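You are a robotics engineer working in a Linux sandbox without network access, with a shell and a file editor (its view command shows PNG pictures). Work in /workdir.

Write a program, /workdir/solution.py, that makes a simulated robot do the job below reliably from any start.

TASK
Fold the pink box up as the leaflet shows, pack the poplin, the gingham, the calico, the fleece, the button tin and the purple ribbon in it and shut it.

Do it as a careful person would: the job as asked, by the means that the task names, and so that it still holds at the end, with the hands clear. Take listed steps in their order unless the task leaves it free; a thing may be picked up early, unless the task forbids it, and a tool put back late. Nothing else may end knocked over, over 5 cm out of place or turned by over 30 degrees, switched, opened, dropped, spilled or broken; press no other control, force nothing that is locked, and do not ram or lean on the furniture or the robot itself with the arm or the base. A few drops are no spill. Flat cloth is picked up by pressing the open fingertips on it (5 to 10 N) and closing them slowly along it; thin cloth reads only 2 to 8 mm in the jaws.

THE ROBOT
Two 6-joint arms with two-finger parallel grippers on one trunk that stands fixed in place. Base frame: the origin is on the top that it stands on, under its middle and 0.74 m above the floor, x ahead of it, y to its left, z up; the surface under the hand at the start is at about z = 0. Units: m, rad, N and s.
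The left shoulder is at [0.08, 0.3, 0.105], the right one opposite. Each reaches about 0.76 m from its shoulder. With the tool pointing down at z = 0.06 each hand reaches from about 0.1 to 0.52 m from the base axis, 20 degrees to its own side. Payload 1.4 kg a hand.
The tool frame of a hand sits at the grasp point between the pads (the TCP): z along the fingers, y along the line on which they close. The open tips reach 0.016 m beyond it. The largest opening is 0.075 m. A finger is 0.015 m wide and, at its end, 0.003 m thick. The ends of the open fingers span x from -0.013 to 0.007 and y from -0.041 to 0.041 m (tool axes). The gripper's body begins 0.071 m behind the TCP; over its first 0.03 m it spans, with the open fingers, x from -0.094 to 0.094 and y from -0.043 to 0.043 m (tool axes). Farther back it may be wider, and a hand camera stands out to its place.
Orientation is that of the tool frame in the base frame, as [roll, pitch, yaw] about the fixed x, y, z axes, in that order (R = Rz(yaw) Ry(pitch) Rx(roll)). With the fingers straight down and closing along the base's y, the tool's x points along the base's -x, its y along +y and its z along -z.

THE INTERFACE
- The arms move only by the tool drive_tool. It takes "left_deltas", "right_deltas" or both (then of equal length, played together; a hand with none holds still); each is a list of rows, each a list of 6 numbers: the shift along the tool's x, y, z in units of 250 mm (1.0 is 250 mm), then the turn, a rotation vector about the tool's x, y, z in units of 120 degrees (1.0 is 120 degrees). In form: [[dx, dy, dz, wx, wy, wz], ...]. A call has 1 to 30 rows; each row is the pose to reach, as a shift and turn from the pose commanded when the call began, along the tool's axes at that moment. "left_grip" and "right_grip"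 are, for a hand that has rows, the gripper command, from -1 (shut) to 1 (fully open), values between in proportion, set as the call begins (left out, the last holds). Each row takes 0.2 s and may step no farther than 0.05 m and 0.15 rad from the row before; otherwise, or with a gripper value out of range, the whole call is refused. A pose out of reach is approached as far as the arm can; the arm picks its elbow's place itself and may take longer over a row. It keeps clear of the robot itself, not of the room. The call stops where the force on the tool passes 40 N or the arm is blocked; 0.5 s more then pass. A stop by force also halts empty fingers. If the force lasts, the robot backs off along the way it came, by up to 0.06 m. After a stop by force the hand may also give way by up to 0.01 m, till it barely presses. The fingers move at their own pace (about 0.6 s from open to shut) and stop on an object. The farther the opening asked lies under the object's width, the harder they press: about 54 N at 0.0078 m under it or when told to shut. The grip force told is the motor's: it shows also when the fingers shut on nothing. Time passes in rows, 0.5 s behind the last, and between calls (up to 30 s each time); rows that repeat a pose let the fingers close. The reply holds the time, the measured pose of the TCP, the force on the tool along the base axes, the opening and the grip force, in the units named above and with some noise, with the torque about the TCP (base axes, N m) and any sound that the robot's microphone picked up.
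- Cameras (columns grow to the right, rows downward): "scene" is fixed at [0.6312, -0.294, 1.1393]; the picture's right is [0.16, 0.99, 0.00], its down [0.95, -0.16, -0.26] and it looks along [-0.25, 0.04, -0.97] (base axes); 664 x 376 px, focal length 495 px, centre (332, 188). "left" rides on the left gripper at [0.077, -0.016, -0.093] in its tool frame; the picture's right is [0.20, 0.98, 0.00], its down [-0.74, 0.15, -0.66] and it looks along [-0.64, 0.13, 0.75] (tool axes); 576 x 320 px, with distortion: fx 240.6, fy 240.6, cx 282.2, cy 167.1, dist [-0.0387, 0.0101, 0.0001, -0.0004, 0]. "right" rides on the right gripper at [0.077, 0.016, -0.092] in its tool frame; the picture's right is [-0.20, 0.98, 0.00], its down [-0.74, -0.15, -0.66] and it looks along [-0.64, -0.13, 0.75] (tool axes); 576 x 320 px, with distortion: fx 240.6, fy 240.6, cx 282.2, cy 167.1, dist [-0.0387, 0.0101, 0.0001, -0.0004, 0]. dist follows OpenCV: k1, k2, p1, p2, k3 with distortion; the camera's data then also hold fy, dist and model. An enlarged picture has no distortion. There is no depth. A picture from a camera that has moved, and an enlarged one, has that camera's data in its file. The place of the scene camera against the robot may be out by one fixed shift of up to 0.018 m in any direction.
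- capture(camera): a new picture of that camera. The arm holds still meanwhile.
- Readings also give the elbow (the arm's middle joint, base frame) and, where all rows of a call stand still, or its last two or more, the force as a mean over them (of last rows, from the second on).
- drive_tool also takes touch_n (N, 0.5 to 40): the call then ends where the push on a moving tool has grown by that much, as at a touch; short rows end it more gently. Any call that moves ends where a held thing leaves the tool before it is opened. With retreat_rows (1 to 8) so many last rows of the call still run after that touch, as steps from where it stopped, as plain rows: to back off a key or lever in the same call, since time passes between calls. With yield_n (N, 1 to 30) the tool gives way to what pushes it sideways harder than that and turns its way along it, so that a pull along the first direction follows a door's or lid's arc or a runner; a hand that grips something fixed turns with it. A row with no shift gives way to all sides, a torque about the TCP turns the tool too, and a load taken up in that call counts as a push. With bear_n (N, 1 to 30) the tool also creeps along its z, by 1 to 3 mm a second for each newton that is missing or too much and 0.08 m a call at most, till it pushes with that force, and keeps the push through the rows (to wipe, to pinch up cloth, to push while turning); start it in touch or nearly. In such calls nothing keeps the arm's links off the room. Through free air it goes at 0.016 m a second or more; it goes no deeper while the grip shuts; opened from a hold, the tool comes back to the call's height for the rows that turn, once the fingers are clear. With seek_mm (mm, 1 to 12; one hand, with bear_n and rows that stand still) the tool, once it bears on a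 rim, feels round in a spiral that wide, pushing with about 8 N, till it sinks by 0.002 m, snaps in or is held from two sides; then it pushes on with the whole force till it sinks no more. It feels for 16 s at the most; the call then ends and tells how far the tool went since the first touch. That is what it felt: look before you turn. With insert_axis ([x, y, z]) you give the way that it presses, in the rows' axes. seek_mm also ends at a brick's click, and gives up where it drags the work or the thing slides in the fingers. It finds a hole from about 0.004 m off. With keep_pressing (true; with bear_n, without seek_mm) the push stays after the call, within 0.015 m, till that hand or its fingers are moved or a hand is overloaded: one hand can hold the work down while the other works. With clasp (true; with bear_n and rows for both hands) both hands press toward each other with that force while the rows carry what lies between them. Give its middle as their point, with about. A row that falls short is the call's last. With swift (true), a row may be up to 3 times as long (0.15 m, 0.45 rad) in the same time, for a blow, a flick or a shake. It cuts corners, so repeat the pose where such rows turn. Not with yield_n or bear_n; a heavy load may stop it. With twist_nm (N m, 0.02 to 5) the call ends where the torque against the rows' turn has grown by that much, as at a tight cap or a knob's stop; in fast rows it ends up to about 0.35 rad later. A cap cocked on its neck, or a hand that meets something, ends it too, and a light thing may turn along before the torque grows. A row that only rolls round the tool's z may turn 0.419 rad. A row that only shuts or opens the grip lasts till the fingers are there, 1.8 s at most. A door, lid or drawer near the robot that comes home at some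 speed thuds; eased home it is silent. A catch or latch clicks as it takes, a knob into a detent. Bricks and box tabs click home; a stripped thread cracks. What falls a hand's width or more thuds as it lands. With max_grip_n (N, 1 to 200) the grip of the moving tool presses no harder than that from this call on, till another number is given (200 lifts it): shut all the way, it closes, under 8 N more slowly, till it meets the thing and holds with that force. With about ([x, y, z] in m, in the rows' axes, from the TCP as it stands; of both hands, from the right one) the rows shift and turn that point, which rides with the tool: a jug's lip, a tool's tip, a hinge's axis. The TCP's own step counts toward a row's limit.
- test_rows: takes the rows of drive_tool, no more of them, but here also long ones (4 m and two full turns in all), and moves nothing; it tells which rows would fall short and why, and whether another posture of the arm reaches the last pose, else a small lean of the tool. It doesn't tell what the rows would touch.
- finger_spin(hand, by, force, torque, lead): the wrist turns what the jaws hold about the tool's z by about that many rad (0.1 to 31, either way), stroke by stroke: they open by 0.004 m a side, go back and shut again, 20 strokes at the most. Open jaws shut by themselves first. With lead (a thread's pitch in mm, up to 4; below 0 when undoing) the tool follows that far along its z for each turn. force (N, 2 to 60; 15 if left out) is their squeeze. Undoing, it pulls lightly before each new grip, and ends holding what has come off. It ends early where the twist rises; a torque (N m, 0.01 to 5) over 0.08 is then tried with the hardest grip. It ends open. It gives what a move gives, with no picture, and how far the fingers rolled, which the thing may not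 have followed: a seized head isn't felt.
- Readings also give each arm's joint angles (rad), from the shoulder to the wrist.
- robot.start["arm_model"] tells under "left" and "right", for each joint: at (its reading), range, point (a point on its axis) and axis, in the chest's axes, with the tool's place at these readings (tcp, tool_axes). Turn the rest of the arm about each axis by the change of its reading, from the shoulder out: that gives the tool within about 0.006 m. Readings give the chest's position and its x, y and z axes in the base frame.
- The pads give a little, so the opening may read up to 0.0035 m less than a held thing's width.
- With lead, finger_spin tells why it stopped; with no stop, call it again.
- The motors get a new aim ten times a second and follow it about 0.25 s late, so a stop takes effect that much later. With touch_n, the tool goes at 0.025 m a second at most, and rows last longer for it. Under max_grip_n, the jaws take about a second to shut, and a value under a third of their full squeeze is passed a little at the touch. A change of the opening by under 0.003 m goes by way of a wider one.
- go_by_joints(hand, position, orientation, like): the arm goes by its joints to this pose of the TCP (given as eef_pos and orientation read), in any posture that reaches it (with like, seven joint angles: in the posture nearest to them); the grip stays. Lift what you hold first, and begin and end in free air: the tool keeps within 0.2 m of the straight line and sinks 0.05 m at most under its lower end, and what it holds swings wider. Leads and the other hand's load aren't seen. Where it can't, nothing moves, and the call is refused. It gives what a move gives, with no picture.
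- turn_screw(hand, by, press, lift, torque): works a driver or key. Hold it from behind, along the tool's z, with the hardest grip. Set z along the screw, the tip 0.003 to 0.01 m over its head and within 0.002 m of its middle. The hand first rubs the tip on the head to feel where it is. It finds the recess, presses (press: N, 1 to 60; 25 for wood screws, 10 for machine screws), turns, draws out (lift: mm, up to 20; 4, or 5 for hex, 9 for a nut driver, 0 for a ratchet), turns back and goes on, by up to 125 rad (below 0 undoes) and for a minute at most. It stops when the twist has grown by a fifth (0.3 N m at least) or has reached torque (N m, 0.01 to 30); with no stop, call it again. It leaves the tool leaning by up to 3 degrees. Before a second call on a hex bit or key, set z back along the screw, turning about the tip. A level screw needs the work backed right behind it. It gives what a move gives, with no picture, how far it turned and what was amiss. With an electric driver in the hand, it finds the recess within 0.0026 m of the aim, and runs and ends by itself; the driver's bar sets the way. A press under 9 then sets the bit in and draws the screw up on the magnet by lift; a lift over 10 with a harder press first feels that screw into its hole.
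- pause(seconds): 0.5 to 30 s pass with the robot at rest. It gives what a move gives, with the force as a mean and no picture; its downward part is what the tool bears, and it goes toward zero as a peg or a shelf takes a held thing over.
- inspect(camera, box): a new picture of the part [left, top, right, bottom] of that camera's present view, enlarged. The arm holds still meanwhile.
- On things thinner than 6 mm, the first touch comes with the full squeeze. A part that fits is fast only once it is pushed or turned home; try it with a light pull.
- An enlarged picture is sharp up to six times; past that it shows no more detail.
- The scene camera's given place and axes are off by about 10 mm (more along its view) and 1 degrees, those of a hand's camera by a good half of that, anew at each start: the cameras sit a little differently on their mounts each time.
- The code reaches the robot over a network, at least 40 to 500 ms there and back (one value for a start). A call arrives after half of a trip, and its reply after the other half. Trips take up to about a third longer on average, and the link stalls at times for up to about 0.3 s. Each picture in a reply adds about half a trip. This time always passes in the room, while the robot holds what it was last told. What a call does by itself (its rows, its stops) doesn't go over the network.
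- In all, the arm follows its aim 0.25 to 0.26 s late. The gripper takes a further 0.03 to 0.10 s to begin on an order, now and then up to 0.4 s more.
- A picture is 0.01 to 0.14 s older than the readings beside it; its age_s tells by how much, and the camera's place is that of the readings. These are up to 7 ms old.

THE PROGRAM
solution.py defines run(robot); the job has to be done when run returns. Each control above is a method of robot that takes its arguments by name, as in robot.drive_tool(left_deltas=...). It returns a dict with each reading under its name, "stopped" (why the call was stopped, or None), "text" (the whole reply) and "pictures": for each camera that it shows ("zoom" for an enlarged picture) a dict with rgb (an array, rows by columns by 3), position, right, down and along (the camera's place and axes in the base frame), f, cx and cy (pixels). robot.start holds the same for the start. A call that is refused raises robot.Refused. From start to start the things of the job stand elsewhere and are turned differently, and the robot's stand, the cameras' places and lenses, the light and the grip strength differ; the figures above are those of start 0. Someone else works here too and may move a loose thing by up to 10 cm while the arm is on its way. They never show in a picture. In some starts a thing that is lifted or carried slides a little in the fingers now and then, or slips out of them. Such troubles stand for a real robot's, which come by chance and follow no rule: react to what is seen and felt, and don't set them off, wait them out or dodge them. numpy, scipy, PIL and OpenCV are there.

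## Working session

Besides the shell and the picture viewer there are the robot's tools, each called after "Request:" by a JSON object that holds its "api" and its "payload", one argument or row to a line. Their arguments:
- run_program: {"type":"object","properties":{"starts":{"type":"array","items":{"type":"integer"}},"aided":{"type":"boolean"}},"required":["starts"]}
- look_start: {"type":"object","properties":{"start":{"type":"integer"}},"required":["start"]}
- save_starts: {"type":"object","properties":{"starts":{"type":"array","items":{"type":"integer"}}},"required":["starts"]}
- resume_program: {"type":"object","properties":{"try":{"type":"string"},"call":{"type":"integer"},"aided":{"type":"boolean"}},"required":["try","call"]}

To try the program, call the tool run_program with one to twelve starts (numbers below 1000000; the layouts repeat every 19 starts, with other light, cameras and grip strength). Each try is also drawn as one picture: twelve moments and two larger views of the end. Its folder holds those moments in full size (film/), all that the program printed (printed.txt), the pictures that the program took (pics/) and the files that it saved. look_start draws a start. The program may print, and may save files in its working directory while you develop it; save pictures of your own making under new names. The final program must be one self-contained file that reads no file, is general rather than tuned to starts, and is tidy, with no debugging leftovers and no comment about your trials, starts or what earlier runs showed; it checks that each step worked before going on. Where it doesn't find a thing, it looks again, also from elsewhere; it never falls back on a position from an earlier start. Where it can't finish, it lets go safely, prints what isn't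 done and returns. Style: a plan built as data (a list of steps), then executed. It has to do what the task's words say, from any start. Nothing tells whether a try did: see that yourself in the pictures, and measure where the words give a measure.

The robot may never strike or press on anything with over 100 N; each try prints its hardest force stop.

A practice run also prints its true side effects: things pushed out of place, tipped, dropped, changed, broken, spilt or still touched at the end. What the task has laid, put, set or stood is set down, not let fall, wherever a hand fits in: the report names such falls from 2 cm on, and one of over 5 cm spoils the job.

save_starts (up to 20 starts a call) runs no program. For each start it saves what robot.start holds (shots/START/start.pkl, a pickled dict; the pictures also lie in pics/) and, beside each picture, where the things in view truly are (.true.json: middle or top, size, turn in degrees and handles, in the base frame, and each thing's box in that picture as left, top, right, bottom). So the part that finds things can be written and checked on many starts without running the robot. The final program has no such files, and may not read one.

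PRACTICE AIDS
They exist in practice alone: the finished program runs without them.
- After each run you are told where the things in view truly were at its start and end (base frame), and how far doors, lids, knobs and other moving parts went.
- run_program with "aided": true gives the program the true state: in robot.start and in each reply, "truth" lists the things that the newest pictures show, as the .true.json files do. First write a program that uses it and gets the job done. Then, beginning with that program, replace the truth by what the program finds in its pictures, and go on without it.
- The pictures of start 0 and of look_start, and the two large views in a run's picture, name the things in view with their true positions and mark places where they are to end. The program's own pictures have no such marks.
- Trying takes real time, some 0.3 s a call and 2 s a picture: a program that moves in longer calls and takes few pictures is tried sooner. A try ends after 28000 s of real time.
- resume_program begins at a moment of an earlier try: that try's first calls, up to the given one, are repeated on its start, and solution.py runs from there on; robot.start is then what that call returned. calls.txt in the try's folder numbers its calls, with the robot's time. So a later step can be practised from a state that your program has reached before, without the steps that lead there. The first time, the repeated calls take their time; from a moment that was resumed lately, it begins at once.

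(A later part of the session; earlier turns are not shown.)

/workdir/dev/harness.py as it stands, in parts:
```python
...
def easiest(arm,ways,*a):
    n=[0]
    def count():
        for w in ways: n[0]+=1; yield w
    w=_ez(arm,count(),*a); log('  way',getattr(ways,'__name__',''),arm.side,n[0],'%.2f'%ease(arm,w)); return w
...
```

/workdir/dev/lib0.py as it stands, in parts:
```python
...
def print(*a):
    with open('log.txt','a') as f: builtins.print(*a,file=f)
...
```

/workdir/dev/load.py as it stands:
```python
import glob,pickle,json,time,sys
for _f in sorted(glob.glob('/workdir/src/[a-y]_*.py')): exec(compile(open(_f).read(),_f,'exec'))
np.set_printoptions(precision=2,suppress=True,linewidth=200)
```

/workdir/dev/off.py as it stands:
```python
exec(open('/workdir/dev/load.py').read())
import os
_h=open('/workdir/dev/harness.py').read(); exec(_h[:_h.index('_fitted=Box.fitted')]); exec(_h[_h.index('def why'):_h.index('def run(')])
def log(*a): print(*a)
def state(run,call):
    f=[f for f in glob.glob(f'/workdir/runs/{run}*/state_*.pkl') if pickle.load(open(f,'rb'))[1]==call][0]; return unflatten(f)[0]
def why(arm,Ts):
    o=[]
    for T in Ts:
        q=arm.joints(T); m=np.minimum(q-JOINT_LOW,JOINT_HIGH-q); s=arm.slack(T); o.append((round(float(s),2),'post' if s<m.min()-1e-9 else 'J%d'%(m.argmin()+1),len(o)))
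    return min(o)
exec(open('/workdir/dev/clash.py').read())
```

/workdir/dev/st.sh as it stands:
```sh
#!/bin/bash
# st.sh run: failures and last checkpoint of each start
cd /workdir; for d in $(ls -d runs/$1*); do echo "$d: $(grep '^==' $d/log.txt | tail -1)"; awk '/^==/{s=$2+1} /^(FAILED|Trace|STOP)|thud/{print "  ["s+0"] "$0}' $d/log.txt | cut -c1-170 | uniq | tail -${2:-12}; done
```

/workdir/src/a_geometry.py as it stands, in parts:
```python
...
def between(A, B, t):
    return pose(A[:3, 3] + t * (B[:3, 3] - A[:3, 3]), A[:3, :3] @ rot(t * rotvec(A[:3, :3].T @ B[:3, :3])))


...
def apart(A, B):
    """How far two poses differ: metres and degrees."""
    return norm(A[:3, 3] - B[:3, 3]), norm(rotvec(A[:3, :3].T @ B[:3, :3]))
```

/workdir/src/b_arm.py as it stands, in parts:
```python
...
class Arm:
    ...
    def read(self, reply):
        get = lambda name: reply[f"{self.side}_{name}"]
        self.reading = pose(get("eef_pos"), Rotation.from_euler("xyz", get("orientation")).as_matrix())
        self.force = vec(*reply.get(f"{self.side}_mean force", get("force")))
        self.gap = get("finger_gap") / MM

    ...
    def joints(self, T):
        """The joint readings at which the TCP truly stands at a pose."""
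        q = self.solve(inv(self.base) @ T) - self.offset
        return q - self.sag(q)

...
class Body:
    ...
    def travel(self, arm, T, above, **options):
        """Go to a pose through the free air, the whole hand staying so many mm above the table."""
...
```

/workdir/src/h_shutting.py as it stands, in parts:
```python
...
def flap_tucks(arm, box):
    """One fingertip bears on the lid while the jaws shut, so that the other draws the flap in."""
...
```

```bash
cd /workdir && dev/st.sh 086 9
```

```text
runs/086_start27: == 25 shut the lid call 917 t 1858.5
  [10] STOP 443 stopped in row 2 (right hand): the held thing left the tool; the commanded pose is now the measured one
  [10] FAILED 443 move_together something has slipped from the jaws
  [10] STOP 444 stopped in row 2 (right hand): the held thing left the tool; the commanded pose is now the measured one
  [10] FAILED 444 move_together something has slipped from the jaws
  [10] STOP 446 stopped in row 2 (right hand): the held thing left the tool; the commanded pose is now the measured one
  [10] FAILED 446 move_together something has slipped from the jaws
  [24] FAILED 840 expect the lid stands at 24 degrees
runs/086_start38: == 0 find the blank call 76 t 130.7
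  [1] FAILED 284 slide_to_edge the blank does not follow the fingertips
  [1] FAILED 496 slide_to_edge the blank does not follow the fingertips
  [1] FAILED 708 slide_to_edge the blank does not follow the fingertips
  [1] FAILED 920 slide_to_edge the blank does not follow the fingertips
  [1] FAILED 1132 slide_to_edge the blank does not follow the fingertips
  [1] FAILED 1344 slide_to_edge the blank does not follow the fingertips
  [1] Trace slide_to_edge:1446 < carry_out:1780 <run_path>.Failed: the blank does not follow the fingertips
runs/086_start39: == 14 raise the back wall call 446 t 896.6
  [10] STOP 344 stopped in row 2 (right hand): the held thing left the tool; the commanded pose is now the measured one
  [10] FAILED 344 move_together something has slipped from the jaws
  [15] FAILED 461 expect the flap stands at 112 degrees
  [15] FAILED 465 expect the flap stands at 112 degrees
  [15] FAILED 469 expect the flap stands at 112 degrees
  [15] FAILED 473 expect the flap stands at 112 degrees
  [15] FAILED 477 expect the flap stands at 112 degrees
  [15] FAILED 481 expect the flap stands at 112 degrees
  [15] Trace expect:1409 < fold:1488 < carry_out:1783 <run_path>.Failed: the flap stands at 112 degrees
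runs/086_start41: == 4 fold the right side up call 191 t 380.3
  [5] FAILED 220 move_together a place is out of the right arm's reach
  [5] FAILED 224 move_together a place is out of the right arm's reach
  [5] FAILED 228 move_together a place is out of the right arm's reach
  [5] FAILED 232 move_together a place is out of the right arm's reach
  [5] FAILED 236 move_together a place is out of the right arm's reach
  [5] FAILED 240 move_together a place is out of the right arm's reach
  [5] Trace move_together:283 < _move:1852 < move:270 < travel:323 < travel:1324 < come_to_box:1404 < pinch:1450 < fold:1486 < carry_out:1783 <run_path>.Failed: a place i
runs/086_start42: == 0 find the blank call 76 t 127.0
  [1] FAILED 89 easiest the work is out of the right arm's reach
  [1] FAILED 93 easiest the work is out of the right arm's reach
  [1] FAILED 97 easiest the work is out of the right arm's reach
  [1] FAILED 101 easiest the work is out of the right arm's reach
  [1] FAILED 105 easiest the work is out of the right arm's reach
  [1] FAILED 109 easiest the work is out of the right arm's reach
  [1] Trace easiest:868 < easiest:1880 < slide:1415 < turn_blank:1433 < slide_to_edge:1441 < carry_out:1780 <run_path>.Failed: the work is out of the right arm's reach
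runs/086_start43: 
  [0] FAILED 43 calibrate the blank has been moved
  [0] FAILED 84 calibrate the blank has been moved
  [0] FAILED 125 calibrate the blank has been moved
  [0] FAILED 166 calibrate the blank has been moved
  [0] FAILED 207 calibrate the blank has been moved
  [0] FAILED 248 calibrate the blank has been moved
  [0] Trace calibrate:1368 < carry_out:1783 <run_path>.Failed: the blank has been moved
runs/086_start45: == 9 bend the front wall over call 409 t 770.6
  [10] FAILED 425 move_together something has slipped from the jaws
  [10] FAILED 432 roll the front wall does not lie round the ears
  [10] FAILED 453 roll the front wall does not lie round the ears
  [10] STOP 489 stopped in row 6 (right hand): the force on the tool passed its limit at 40 N (the readings are from after the stop); the commanded pose is now the me
  [10] FAILED 489 move_together a move was cut short (stopped in row 6 (right hand): the force on the tool passed its limit at 40 N (the readings are from after the stop)
  [10] FAILED 524 roll the front wall does not lie round the ears
  [10] FAILED 548 check_box the box has moved
  [10] FAILED 558 check_box the box has moved
  [10] Trace check_box:1401 < come_to_box:1405 < follow:1491 < roll:1504 < carry_out:1783 <run_path>.Failed: the box has moved
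runs/086_start47: == 0 find the blank call 78 t 161.3
  [1] FAILED 274 slide_to_edge the blank does not follow the fingertips
  [1] FAILED 483 slide_to_edge the blank does not follow the fingertips
  [1] FAILED 695 slide_to_edge the blank does not follow the fingertips
  [1] FAILED 907 slide_to_edge the blank does not follow the fingertips
  [1] FAILED 1119 slide_to_edge the blank does not follow the fingertips
  [1] FAILED 1331 slide_to_edge the blank does not follow the fingertips
  [1] Trace slide_to_edge:1446 < carry_out:1780 <run_path>.Failed: the blank does not follow the fingertips
runs/086_start48: == 9 bend the front wall over call 355 t 662.0
  [10] STOP 371 stopped in row 2 (right hand): the held thing left the tool; the commanded pose is now the measured one
  [10] FAILED 371 move_together something has slipped from the jaws
  [10] FAILED 374 roll the front wall does not lie round the ears
  [10] FAILED 395 roll the front wall does not lie round the ears
  [10] FAILED 436 roll the front wall does not lie round the ears
  [10] FAILED 457 roll the front wall does not lie round the ears
  [10] FAILED 468 check_box the box has moved
  [10] FAILED 480 check_box the box has moved
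  [10] Trace check_box:1401 < come_to_box:1405 < pinch:1450 < bring:1474 < carry_out:1782 <run_path>.Failed: the box has moved
runs/086_start49: == 1 lift the left side call 141 t 266.1
  [2] FAILED 156 expect the right side stands at 110 degrees
  [2] FAILED 160 expect the right side stands at 110 degrees
  [2] FAILED 164 expect the right side stands at 110 degrees
  [2] FAILED 168 expect the right side stands at 110 degrees
  [2] FAILED 172 expect the right side stands at 110 degrees
  [2] FAILED 176 expect the right side stands at 110 degrees
  [2] Trace expect:1409 < fold:1488 < carry_out:1783 <run_path>.Failed: the right side stands at 110 degrees
runs/086_start50: == 24 tuck the lid's wings in call 722 t 1298.6
  [10] FAILED 332 move_together something has slipped from the jaws
  [10] STOP 333 stopped in row 2 (right hand): the held thing left the tool; the commanded pose is now the measured one
  [10] FAILED 333 move_together something has slipped from the jaws
  [10] STOP 334 stopped in row 2 (right hand): the held thing left the tool; the commanded pose is now the measured one
  [10] FAILED 334 move_together something has slipped from the jaws
  [10] STOP 341 stopped in row 1 (right hand): the force on the tool passed its limit at 40 N (the readings are from after the stop); the commanded pose is now the me
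  [10] FAILED 341 move_together a move was cut short (stopped in row 1 (right hand): the force on the tool passed its limit at 40 N (the readings are from after the stop)
  [25] FAILED 722 move_together a place is out of the right arm's reach
  [25] Trace move_together:283 < _move:1852 < move:270 < travel:323 < travel:1324 < look:1385 < recover:1347 < carry_out:1778 <run_path>.Failed: a place is out of the rig
runs/086_start51: == 0 find the blank call 75 t 121.9
  [1] FAILED 282 slide_to_edge the blank does not follow the fingertips
  [1] FAILED 299 move_together a place is out of the right arm's reach
  [1] FAILED 303 move_together a place is out of the right arm's reach
  [1] FAILED 307 move_together a place is out of the right arm's reach
  [1] FAILED 311 move_together a place is out of the right arm's reach
  [1] FAILED 315 move_together a place is out of the right arm's reach
  [1] Trace move_together:283 < _move:1852 < move:270 < travel:323 < travel:1324 < come_to_box:1404 < slide:1416 < turn_blank:1431 < slide_to_edge:1441 < carry_out:1780 <
```

```bash
cd /workdir && for s in 38 47 51 42; do echo "#### $s"; awk '/^== 0/{p=1} p' runs/086_start$s/log.txt | grep -v 'chk' | cut -c1-170 | head -34; grep edge runs/086_start$s/log.txt | head -1; done
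```

```text
#### 38
== 0 find the blank call 76 t 130.7
  way slides right 1 0.49
   . 81 slide r tip (42 -30 2) lag (-37 -1 12) F (-4 -0 8) gap 75.0 T[325 -232 -177.0 0]
   . 82 slide r tip (41 -29 43) lag (-1 -1 -0) F (1 0 -1) gap 75.0 T[325 -232 -177.0 0]
 fit 89 0.94 d0/0.1 E[328 -238 -177.9] | T[325 -232 -177.0 0]
  way slides right 1 0.49
   . 94 slide r tip (11 41 2) lag (-35 6 13) F (-2 1 6) gap 75.0 T[318 -227 -177.0 0]
   . 95 slide r tip (13 44 42) lag (1 0 -1) F (2 1 -1) gap 75.0 T[318 -226 -177.0 0]
 fit 102 0.93 d2/0.5 E[321 -232 -177.5] | T[318 -226 -177.0 0]
  way slides right 1 0.50
   . 107 slide r tip (1 48 2) lag (-10 3 11) F (-0 -0 7) gap 75.0 T[318 -226 -177.0 0]
   . 108 slide r tip (0 50 40) lag (0 -0 -3) F (1 1 -0) gap 75.0 T[318 -226 -177.0 0]
 fit 115 0.94 d2/0.5 E[320 -232 -177.5] | T[318 -226 -177.0 0]
  way slides right 1 0.50
   . 120 slide r tip (3 49 2) lag (-8 3 11) F (1 0 7) gap 75.0 T[318 -226 -177.0 0]
   . 121 slide r tip (2 51 41) lag (2 1 -2) F (2 -0 -0) gap 75.0 T[318 -226 -177.0 0]
 fit 128 0.93 d2/0.5 E[321 -232 -177.5] | T[318 -226 -177.0 0]
  way slides right 1 0.50
   . 133 slide r tip (1 49 2) lag (-10 3 11) F (-0 0 7) gap 75.0 T[318 -226 -177.0 0]
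   . 134 slide r tip (0 51 41) lag (0 1 -2) F (-0 -0 -1) gap 75.0 T[318 -226 -177.0 0]
 fit 141 0.93 d2/0.5 E[321 -232 -177.5] | T[318 -226 -177.0 0]
  way slides right 1 0.50
   . 146 slide r tip (0 48 2) lag (-11 3 11) F (0 -0 9) gap 75.0 T[318 -226 -177.0 0]
   . 147 slide r tip (0 50 42) lag (0 0 -1) F (1 1 -1) gap 75.0 T[318 -226 -177.0 0]
 fit 154 0.95 d2/0.6 E[321 -232 -177.4] | T[318 -226 -177.0 0]
  way slides right 1 0.50
   . 159 slide r tip (0 49 2) lag (-11 3 11) F (1 0 7) gap 75.0 T[318 -226 -177.0 0]
   . 160 slide r tip (0 50 42) lag (0 -0 -1) F (2 -0 -1) gap 75.0 T[318 -226 -177.0 0]
 fit 167 0.92 d2/0.6 E[321 -232 -177.4] | T[318 -226 -177.0 0]
  way slides right 1 0.50
   . 172 slide r tip (1 48 2) lag (-10 3 11) F (1 0 7) gap 75.0 T[318 -226 -177.0 0]
   . 173 slide r tip (-0 50 42) lag (-0 0 -1) F (-0 1 -1) gap 75.0 T[318 -226 -177.0 0]
 fit 180 0.92 d2/0.6 E[321 -232 -177.4] | T[318 -226 -177.0 0]
  way slides right 1 0.50
 edge 0.490
#### 47
== 0 find the blank call 78 t 161.3
  way slides right 1 0.39
   . 83 slide r tip (-116 -20 2) lag (19 14 10) F (4 1 6) gap 75.0 T[347 -327 168.0 0]
   . 84 slide r tip (-115 -17 40) lag (0 2 -3) F (1 0 -0) gap 75.0 T[347 -327 168.0 0]
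 fit 90 0.93 d2/0.1 E[341 -323 168.1] | T[347 -327 168.0 0]
  way slides right 1 0.42
   . 96 slide r tip (-23 37 2) lag (21 5 8) F (4 0 6) gap 75.0 T[367 -323 168.0 0]
   . 97 slide r tip (-22 39 41) lag (0 -1 -2) F (1 -0 -2) gap 75.0 T[367 -323 168.0 0]
 fit 103 0.94 d1/0.0 E[361 -319 168.0] | T[367 -323 168.0 0]
  way slides right 1 0.43
   . 108 slide r tip (0 52 2) lag (-4 -8 11) F (1 -4 7) gap 75.0 T[368 -326 168.0 0]
   . 109 slide r tip (0 50 42) lag (0 0 -1) F (0 -0 -1) gap 75.0 T[368 -326 168.0 0]
 fit 115 0.93 d2/0.3 E[361 -322 168.3] | T[368 -326 168.0 0]
  way slides right 1 0.43
   . 120 slide r tip (0 46 2) lag (-5 -8 11) F (0 -2 6) gap 75.0 T[368 -323 169.0 0]
   . 121 slide r tip (2 44 42) lag (1 0 -1) F (0 0 0) gap 75.0 T[368 -323 169.0 0]
 fit 127 0.94 d0/0.4 E[362 -319 168.4] | T[368 -323 169.0 0]
  way slides right 1 0.43
   . 132 slide r tip (4 53 3) lag (-19 -9 12) F (-1 -2 6) gap 75.0 T[365 -325 169.0 0]
   . 133 slide r tip (7 52 43) lag (1 0 -0) F (-0 -0 -1) gap 75.0 T[365 -325 169.0 0]
 fit 139 0.93 d2/0.4 E[359 -321 168.4] | T[365 -325 169.0 0]
  way slides right 1 0.43
   . 144 slide r tip (0 46 3) lag (-5 -8 11) F (-1 -3 7) gap 75.0 T[366 -322 169.0 0]
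   . 145 slide r tip (0 43 42) lag (-1 -1 -1) F (0 -0 -0) gap 75.0 T[366 -322 169.0 0]
 fit 151 0.93 d2/0.5 E[360 -318 168.5] | T[366 -322 169.0 0]
  way slides right 1 0.43
   . 156 slide r tip (-0 50 2) lag (-5 -9 10) F (1 -4 8) gap 75.0 T[366 -323 169.0 0]
   . 157 slide r tip (-0 49 42) lag (-0 -1 -1) F (-0 -0 0) gap 75.0 T[366 -323 169.0 0]
 fit 163 0.93 d2/0.4 E[360 -319 168.4] | T[366 -323 169.0 0]
  way slides right 1 0.43
   . 168 slide r tip (-1 50 2) lag (-5 -10 11) F (-0 -3 7) gap 75.0 T[367 -324 169.0 0]
   . 169 slide r tip (1 49 42) lag (1 -1 -1) F (-0 0 -0) gap 75.0 T[367 -324 169.0 0]
 fit 175 0.94 d2/0.5 E[361 -320 168.5] | T[367 -324 169.0 0]
  way slides right 1 0.43
 edge 0.482
#### 51
== 0 find the blank call 75 t 121.9
  way slides right 1 0.13
   . 80 slide r tip (61 -10 1) lag (-41 8 10) F (-3 -1 7) gap 74.9 T[279 -252 -156.0 0]
   . 81 slide r tip (60 -8 41) lag (1 1 -2) F (1 0 -0) gap 74.9 T[279 -252 -156.0 0]
 fit 87 0.95 d2/0.3 E[281 -259 -154.3] | T[279 -252 -156.0 0]
  way slides right 1 0.24
   . 93 slide r tip (9 43 2) lag (9 13 7) F (3 1 5) gap 74.9 T[271 -252 -156.0 0]
   . 94 slide r tip (12 46 42) lag (2 1 -1) F (-1 -0 -2) gap 74.9 T[271 -252 -156.0 0]
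 fit 100 0.95 d2/0.1 E[273 -260 -154.1] | T[271 -252 -156.0 0]
  way slides right 1 0.23
   . 106 slide r tip (14 48 1) lag (-39 6 10) F (-3 -1 7) gap 74.9 T[263 -256 -156.0 0]
   . 107 slide r tip (15 50 42) lag (2 0 -1) F (0 -1 -1) gap 74.9 T[263 -256 -156.0 0]
 fit 113 0.95 d2/0.0 E[266 -264 -154.0] | T[263 -256 -156.0 0]
  way slides right 1 0.22
   . 119 slide r tip (-7 45 2) lag (14 9 7) F (4 0 7) gap 74.9 T[269 -252 -155.0 0]
   . 120 slide r tip (-7 48 39) lag (1 1 -4) F (0 -1 -1) gap 74.9 T[269 -252 -155.0 0]
 fit 126 0.95 d1/0.1 E[272 -259 -153.9] | T[269 -252 -155.0 0]
  way slides right 1 0.22
   . 132 slide r tip (3 46 1) lag (-15 20 12) F (1 3 6) gap 74.9 T[269 -253 -156.0 0]
   . 133 slide r tip (3 52 39) lag (3 2 -4) F (-1 -1 -0) gap 74.9 T[269 -252 -156.0 0]
 fit 139 0.95 d1/0.2 E[272 -259 -154.2] | T[269 -252 -156.0 0]
  way slides right 1 0.22
   . 145 slide r tip (-1 49 2) lag (15 6 5) F (3 -1 6) gap 74.9 T[271 -253 -156.0 0]
   . 146 slide r tip (0 51 40) lag (0 1 -3) F (0 0 -1) gap 74.9 T[271 -253 -156.0 0]
 fit 152 0.95 d1/0.4 E[273 -260 -154.4] | T[271 -253 -156.0 0]
  way slides right 1 0.23
   . 158 slide r tip (-1 47 2) lag (14 4 5) F (4 -1 8) gap 74.9 T[271 -252 -156.0 0]
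   . 159 slide r tip (-2 50 42) lag (-2 -0 -1) F (-0 0 -1) gap 74.9 T[271 -252 -156.0 0]
 fit 165 0.95 d2/0.3 E[274 -259 -154.3] | T[271 -252 -156.0 0]
  way slides right 1 0.23
   . 171 slide r tip (15 48 1) lag (-38 6 10) F (-2 -0 8) gap 74.9 T[263 -257 -156.0 0]
   . 172 slide r tip (15 49 42) lag (2 -1 -1) F (0 1 -1) gap 74.9 T[263 -257 -156.0 0]
 fit 178 0.95 d2/0.0 E[265 -265 -154.0] | T[263 -257 -156.0 0]
  way slides right 1 0.21
 edge 0.498
#### 42
== 0 find the blank call 76 t 127.0
  way slides right 1 0.08
   . 81 slide r tip (53 55 1) lag (-14 4 5) F (-3 -0 6) gap 74.9 T[270 -195 82.0 0]
   . 82 slide r tip (51 56 44) lag (-2 -2 1) F (-0 0 -0) gap 74.9 T[270 -195 82.0 0]
 fit 89 0.92 d3/1.0 E[263 -185 83.0] | T[270 -195 82.0 0]
FAILED 89 easiest the work is out of the right arm's reach
 fit 93 0.92 d0/0.0 E[264 -185 83.0] | T[270 -195 82.0 0]
FAILED 93 easiest the work is out of the right arm's reach
 fit 97 0.92 d0/0.1 E[263 -185 83.1] | T[270 -195 82.0 0]
FAILED 97 easiest the work is out of the right arm's reach
 fit 101 0.92 d0/0.0 E[263 -185 83.1] | T[270 -195 82.0 0]
FAILED 101 easiest the work is out of the right arm's reach
 fit 105 0.93 d0/0.0 E[263 -185 83.1] | T[270 -195 82.0 0]
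FAILED 105 easiest the work is out of the right arm's reach
 fit 109 0.92 d0/0.0 E[263 -185 83.1] | T[270 -195 82.0 0]
FAILED 109 easiest the work is out of the right arm's reach
Trace easiest:868 < easiest:1880 < slide:1415 < turn_blank:1433 < slide_to_edge:1441 < carry_out:1780 <run_path>.Failed: the work is out of the right arm's reach
 edge 0.482
```

```bash
cd /workdir && tail -42 runs/086_start50/log.txt | cut -c1-200; echo; awk '/^== 4/{p=1} p' runs/086_start41/log.txt | cut -c1-170 | head -30
```

```text
   . 708 tuck_wings l tip (-88 -9 93) lag (2 2 1) F (0 -0 1) gap 75.0 T[324 -244 -93.0 0] LS89 RS89 LBE90 RBE90 LID50 LW49 RW49 FL89
   . 708 tuck_wings r tip (88 -8 92) lag (-1 2 -1) F (-1 -0 -0) gap 75.0 T[324 -244 -93.0 0] LS89 RS89 LBE90 RBE90 LID50 LW49 RW49 FL89
   . aim l (2 -0 -1)
   . aim r (-2 -0 -1)
   . 709 tuck_wings l tip (-82 -9 95) lag (-4 1 -0) F (-3 -1 -1) gap 75.0 T[324 -244 -93.0 0] LS89 RS89 LBE90 RBE90 LID48 LW49 RW50 FL89
   . 709 tuck_wings r tip (82 -7 94) lag (3 3 -2) F (2 1 0) gap 75.0 T[324 -244 -93.0 0] LS89 RS89 LBE90 RBE90 LID48 LW49 RW50 FL89
   . aim l (0 -1 0)
   . aim r (-0 0 -1)
   . 710 tuck_wings l tip (-79 -4 99) lag (-7 1 -4) F (-2 -1 0) gap 75.0 T[323 -243 -93.0 0] LS89 RS89 LBE90 RBE90 LID44 LW60 RW54 FL89
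   . 710 tuck_wings r tip (79 -5 98) lag (6 2 -3) F (1 1 0) gap 75.0 T[323 -243 -93.0 0] LS89 RS89 LBE90 RBE90 LID44 LW60 RW54 FL89
   . aim l (-0 -1 -2)
   . aim r (1 -1 -2)
   . 711 tuck_wings l tip (-75 -1 103) lag (-12 3 -4) F (-3 1 1) gap 75.0 T[322 -243 -93.0 0] LS89 RS89 LBE90 RBE90 LID41 LW70 RW64 FL89
   . 711 tuck_wings r tip (75 -2 103) lag (10 5 -2) F (2 1 1) gap 75.0 T[322 -243 -93.0 0] LS89 RS89 LBE90 RBE90 LID41 LW70 RW64 FL89
   . aim l (-3 1 -1)
   . aim r (2 0 -0)
   . 712 tuck_wings l tip (-69 -1 104) lag (-15 3 -5) F (-5 -1 -1) gap 75.0 T[321 -242 -92.0 0] LS89 RS89 LBE90 RBE89 LID40 LW82 RW78 FL89
   . 712 tuck_wings r tip (68 -1 104) lag (12 5 -2) F (3 0 1) gap 75.0 T[321 -242 -92.0 0] LS89 RS89 LBE90 RBE89 LID40 LW82 RW78 FL89
   . aim l (-3 1 -1)
   . aim r (3 1 -0)
   . 713 tuck_wings l tip (-64 -1 104) lag (-17 2 -5) F (-3 1 1) gap 75.0 T[321 -242 -92.0 0] LS89 RS89 LBE90 RBE89 LID41 LW91 RW89 FL89
   . 713 tuck_wings r tip (62 -1 104) lag (12 6 -3) F (4 -0 1) gap 75.0 T[321 -242 -92.0 0] LS89 RS89 LBE90 RBE89 LID41 LW91 RW89 FL89
   . aim l (-4 0 -0)
   . aim r (2 1 -1)
   . 714 tuck_wings l tip (-60 -5 100) lag (-14 2 -5) F (-2 1 0) gap 75.0 T[322 -242 -92.0 0] LS89 RS89 WT89 LBE90 LID43 LW99 RW90 FL89
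   . 714 tuck_wings r tip (61 -4 100) lag (12 6 -3) F (4 -0 0) gap 75.0 T[322 -242 -92.0 0] LS89 RS89 WT89 LBE90 LID43 LW99 RW90 FL89
   . aim l (-1 -0 -0)
   . aim r (2 1 -0)
   . 715 tuck_wings l tip (-59 -24 61) lag (-1 -0 -3) F (-1 0 2) gap 75.0 T[321 -242 -92.0 0] LS89 RS89 WT89 IW90 LID66 LW99 RW88 FL89
   . 715 tuck_wings r tip (62 -26 63) lag (4 -1 -0) F (1 1 0) gap 75.0 T[321 -242 -92.0 0] LS89 RS89 WT89 IW90 LID66 LW99 RW88 FL89
   . 716 tuck_wings l tip (-177 -18 102) lag (5 2 -3) F (0 -1 -1) gap 75.0 T[320 -243 -94.0 0] LS89 RS89 LBE90 RBE90 LW86 RW86 FL89
   . 716 tuck_wings r tip (176 -20 106) lag (-6 -0 1) F (-1 -2 -1) gap 75.0 T[320 -243 -94.0 0] LS89 RS89 LBE90 RBE90 LW86 RW86 FL89
 fit 721 0.92 d6/2.1 E[317 -251 -93.1] BW90 LID63 LW86 RW87 | T[320 -243 -94.0 0] RS89 FW89 WT89 IW90 RBE90 LID62 RW86 FL89
== 24 tuck the lid's wings in call 722 t 1298.6
  way flap_tucks right 1 0.19
FAILED 722 move_together a place is out of the right arm's reach
FAILED 722 move_together a place is out of the right arm's reach
FAILED 722 move_together a place is out of the right arm's reach
FAILED 722 move_together a place is out of the right arm's reach
FAILED 722 move_together a place is out of the right arm's reach
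FAILED 722 move_together a place is out of the right arm's reach
Trace move_together:283 < _move:1852 < move:270 < travel:323 < travel:1324 < look:1385 < recover:1347 < carry_out:1778 <run_path>.Failed: a place is out of the right arm's reach

== 4 fold the right side up call 191 t 380.3
  way carries right 1 0.24
  chk 195 0.81 d1/0.2 E[411 -330 89.4] | T[413 -321 91.0 0] LS88 LFE-13 LBE-14
   . 196 pinch r tip (-104 0 20) lag (-2 0 3) F (-0 -0 0) gap 30.2 T[413 -321 91.0 0] LS88 LFE-13 LBE-14
   . 197 pinch r tip (-103 1 19) lag (-1 1 1) F (0 1 0) gap 2.1 T[413 -322 90.0 0] LS86 LFE-13 LBE-14
   . 198 pinch r tip (-99 -45 20) lag (-0 0 -2) F (-1 -5 -0) gap 2.1 T[383 -351 137.0 0] LS85 LFE-13 LBE-14
   . 199 pinch r tip (-102 0 19) lag (0 0 1) F (-2 -0 4) gap 2.1 T[383 -351 138.0 0] LS86 LFE-13 LBE-14
   . 200 grip r tip (-101 1 16) lag (1 1 -1) F (-1 -0 0) gap 22.0 T[383 -351 138.0 0] LS86 LFE-13 LBE-14
   . 201 pinch r tip (-104 0 61) lag (1 0 -1) F (4 3 -1) gap 22.0 T[383 -351 138.0 0] LS86 LFE-13 LBE-14
 fit 205 0.85 d2/0.5 E[382 -359 136.8] | T[383 -351 138.0 0] LS86 RS88 RFE-14 RBE-14
  way carries right 1 0.11
  chk 209 0.84 d3/0.3 E[382 -362 137.0] | T[383 -351 138.0 0] LS86 LFE-13 LBE-14
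   . 210 pinch r tip (-102 1 15) lag (0 1 -2) F (-1 -1 -0) gap 29.8 T[383 -351 138.0 0] LS86 LFE-13 LBE-14
   . 211 pinch r tip (-102 1 15) lag (1 1 -3) F (-1 -1 0) gap 2.1 T[382 -351 138.0 0] LS86 LFE-13 LBE-14
   . 212 pinch r tip (-66 -30 19) lag (1 2 -3) F (-1 -0 -0) gap 2.1 T[350 -383 -175.0 1] LS84 LFE-13 LBE-14
   . 213 pinch r tip (-101 -0 17) lag (1 -0 -1) F (-0 -0 1) gap 2.1 T[351 -383 -175.0 1] LS85 LFE-13 LBE-14
   . 214 grip r tip (-102 0 18) lag (1 0 0) F (1 -0 -0) gap 22.0 T[351 -383 -175.0 0] LS85 LFE-13 LBE-14
   . 215 pinch r tip (-106 0 60) lag (0 0 -2) F (-3 1 -0) gap 22.0 T[351 -383 -175.0 0] LS85 LFE-13 LBE-14
 fit 220 0.81 d2/0.4 E[349 -391 -175.4] | T[351 -383 -175.0 0] LS85 RS88 LFE-13 RFE-14 RBE-14
  way ear_folds right 1 0.18
FAILED 220 move_together a place is out of the right arm's reach
 fit 224 0.81 d0/0.1 E[349 -391 -175.5] | T[351 -383 -175.0 0] LS85 RS88 LFE-13 RFE-14 RBE-14
  way ear_folds right 1 0.18
FAILED 224 move_together a place is out of the right arm's reach
 fit 228 0.80 d0/0.1 E[349 -391 -175.4] | T[351 -383 -175.0 0] LS85 RS88 LFE-13 RFE-14 RBE-14
  way ear_folds right 1 0.18
FAILED 228 move_together a place is out of the right arm's reach
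 fit 232 0.81 d0/0.0 E[349 -391 -175.4] | T[351 -383 -175.0 0] LS85 RS88 LFE-13 RFE-14 RBE-14
  way ear_folds right 1 0.18
FAILED 232 move_together a place is out of the right arm's reach
```

```bash
cd /workdir && cat > dev/t5.py <<'EOF'
exec(open('/workdir/dev/off.py').read())
j=state('086_start50',722); arm=j.right
T=easiest(arm, flap_tucks(arm, j.box)).steps[0][0]
j.doubt = {"back wall": 5, "lid": 12}
def mv(arm,way,**k):
    last=arm.goal
    for P in way:
        print(np.round(P[:3,3],3),np.round(arm.joints(P),2),why(arm,[P]),why(arm,[between(last,P,.5)]),'%.0f %.0f'%(apart(last,P)[0]*1e3,apart(last,P)[1])); last=P
j.body.move=mv
print(j.headroom, arm.goal[:3,3], arm.joints(arm.goal))
j.travel(arm,T)
EOF
python3 dev/t5.py
```

```text
180.76003577088366 [ 0.26 -0.33  0.21] [ 0.07 -0.31  1.72  1.48  0.05 -0.85]
[ 0.26 -0.33  0.21] [ 0.07 -0.32  1.72  1.48  0.05 -0.77] (0.05, 'J4', 0) (0.05, 'J4', 0) 4 4
[ 0.26 -0.33  0.21] [ 0.08 -0.32  1.73  1.47  0.06 -0.69] (0.06, 'J4', 0) (0.05, 'J4', 0) 4 4
[ 0.26 -0.33  0.21] [ 0.08 -0.33  1.74  1.47  0.06 -0.61] (0.06, 'J4', 0) (0.06, 'J4', 0) 4 4
[ 0.25 -0.32  0.21] [ 0.08 -0.34  1.74  1.46  0.06 -0.53] (0.07, 'J4', 0) (0.06, 'J4', 0) 4 4
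[ 0.25 -0.32  0.21] [ 0.09 -0.35  1.75  1.46  0.06 -0.45] (0.07, 'J4', 0) (0.07, 'J4', 0) 4 4
[ 0.25 -0.32  0.21] [ 0.09 -0.35  1.76  1.45  0.07 -0.37] (0.07, 'post', 0) (0.07, 'J4', 0) 4 4
[ 0.24 -0.32  0.21] [ 0.1  -0.36  1.76  1.45  0.07 -0.29] (0.04, 'post', 0) (0.06, 'post', 0) 4 4
[ 0.23 -0.31  0.19] [ 0.81 -1.45  2.56  0.74  0.82 -0.06] (0.04, 'post', 0) (-0.03, 'post', 0) 19 63
[ 0.24 -0.31  0.21] [ 0.1  -0.38  1.78  1.44  0.08 -0.13] (-0.03, 'post', 0) (-0.08, 'post', 0) 15 62
[ 0.24 -0.3   0.2 ] [ 0.11 -0.39  1.78  1.44  0.08 -0.05] (-0.06, 'post', 0) (-0.05, 'post', 0) 4 4
[ 0.24 -0.3   0.2 ] [ 0.11 -0.39  1.79  1.43  0.08  0.02] (-0.07, 'post', 0) (-0.07, 'post', 0) 4 4
[ 0.23 -0.3   0.19] [ 1.41 -1.45  2.58  1.    1.43  0.62] (0.05, 'post', 0) (-0.13, 'post', 0) 19 69
[ 0.23 -0.29  0.19] [ 1.47 -1.39  2.56  1.13  1.47  0.86] (0.05, 'post', 0) (0.05, 'post', 0) 4 5
[ 0.24 -0.29  0.2 ] [ 0.12 -0.42  1.81  1.42  0.09  0.26] (-0.08, 'post', 0) (-0.14, 'post', 0) 18 68
[ 0.24 -0.29  0.2 ] [ 0.12 -0.42  1.82  1.41  0.09  0.34] (-0.08, 'post', 0) (-0.08, 'post', 0) 4 4
[ 0.23 -0.28  0.19] [ 1.42 -1.43  2.58  1.05  1.42  0.99] (0.05, 'post', 0) (-0.12, 'post', 0) 18 67
[ 0.23 -0.28  0.19] [ 1.05 -1.46  2.57  0.83  1.05  0.76] (0.04, 'post', 0) (0.05, 'post', 0) 4 7
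[ 0.23 -0.28  0.19] [ 0.75 -1.39  2.51  0.81  0.75  0.76] (0.05, 'post', 0) (0.04, 'post', 0) 4 7
[ 0.23 -0.28  0.2 ] [ 0.46 -1.23  2.4   0.87  0.44  0.77] (0.04, 'post', 0) (0.05, 'post', 0) 4 11
[ 0.24 -0.27  0.2 ] [ 0.14 -0.46  1.85  1.39  0.11  0.74] (0.07, 'post', 0) (0.02, 'post', 0) 13 44
[ 0.24 -0.27  0.2 ] [ 0.15 -0.47  1.85  1.39  0.11  0.82] (0.11, 'post', 0) (0.09, 'post', 0) 3 4
[ 0.24 -0.27  0.2 ] [ 0.15 -0.48  1.86  1.38  0.11  0.9 ] (0.15, 'J4', 0) (0.13, 'post', 0) 3 4
[ 0.24 -0.26  0.21] [ 0.15 -0.48  1.86  1.38  0.11  0.98] (0.15, 'J4', 0) (0.15, 'J4', 0) 3 4
[ 0.24 -0.26  0.21] [ 0.16 -0.49  1.86  1.38  0.12  1.05] (0.15, 'J4', 0) (0.15, 'J4', 0) 3 4
[ 0.25 -0.26  0.21] [ 0.16 -0.5   1.87  1.37  0.12  1.13] (0.16, 'J4', 0) (0.15, 'J4', 0) 3 4
[ 0.25 -0.26  0.21] [ 0.17 -0.51  1.87  1.37  0.12  1.21] (0.16, 'J4', 0) (0.16, 'J4', 0) 3 4
[ 0.25 -0.25  0.21] [ 0.17 -0.51  1.88  1.37  0.13  1.29] (0.16, 'J4', 0) (0.16, 'J4', 0) 3 4
[ 0.25 -0.25  0.21] [ 0.17 -0.52  1.89  1.36  0.13  1.37] (0.17, 'J4', 0) (0.17, 'J4', 0) 3 4
[ 0.26 -0.25  0.21] [ 0.18 -0.53  1.89  1.36  0.13  1.45] (0.17, 'J4', 0) (0.17, 'J4', 0) 3 4
[ 0.26 -0.25  0.21] [ 0.18 -0.54  1.9   1.35  0.13  1.53] (0.18, 'J4', 0) (0.18, 'J4', 0) 3 4
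[ 0.26 -0.25  0.21] [ 0.18 -0.55  1.91  1.34  0.14  1.61] (0.19, 'J4', 0) (0.18, 'J4', 0) 3 4
[ 0.26 -0.25  0.21] [ 0.19 -0.56  1.92  1.34  0.14  1.69] (0.19, 'J4', 0) (0.19, 'J4', 0) 3 4
[ 0.27 -0.25  0.21] [ 0.19 -0.56  1.93  1.33  0.14  1.77] (0.2, 'J4', 0) (0.2, 'J4', 0) 2 4
[ 0.27 -0.25  0.2 ] [ 0.2  -0.59  2.01  1.27  0.15  1.85] (0.2, 'J6', 0) (0.23, 'J4', 0) 15 4
[ 0.27 -0.25  0.18] [ 0.2  -0.61  2.09  1.22  0.15  1.85] (0.2, 'J6', 0) (0.2, 'J6', 0) 15 0
[ 0.27 -0.25  0.17] [ 0.2  -0.63  2.16  1.16  0.15  1.85] (0.2, 'J6', 0) (0.2, 'J6', 0) 16 0
[ 0.27 -0.25  0.15] [ 0.2  -0.65  2.23  1.11  0.15  1.85] (0.2, 'J6', 0) (0.2, 'J6', 0) 16 0
[ 0.27 -0.25  0.13] [ 0.2  -0.67  2.3   1.06  0.15  1.85] (0.2, 'J6', 0) (0.2, 'J6', 0) 16 0
```

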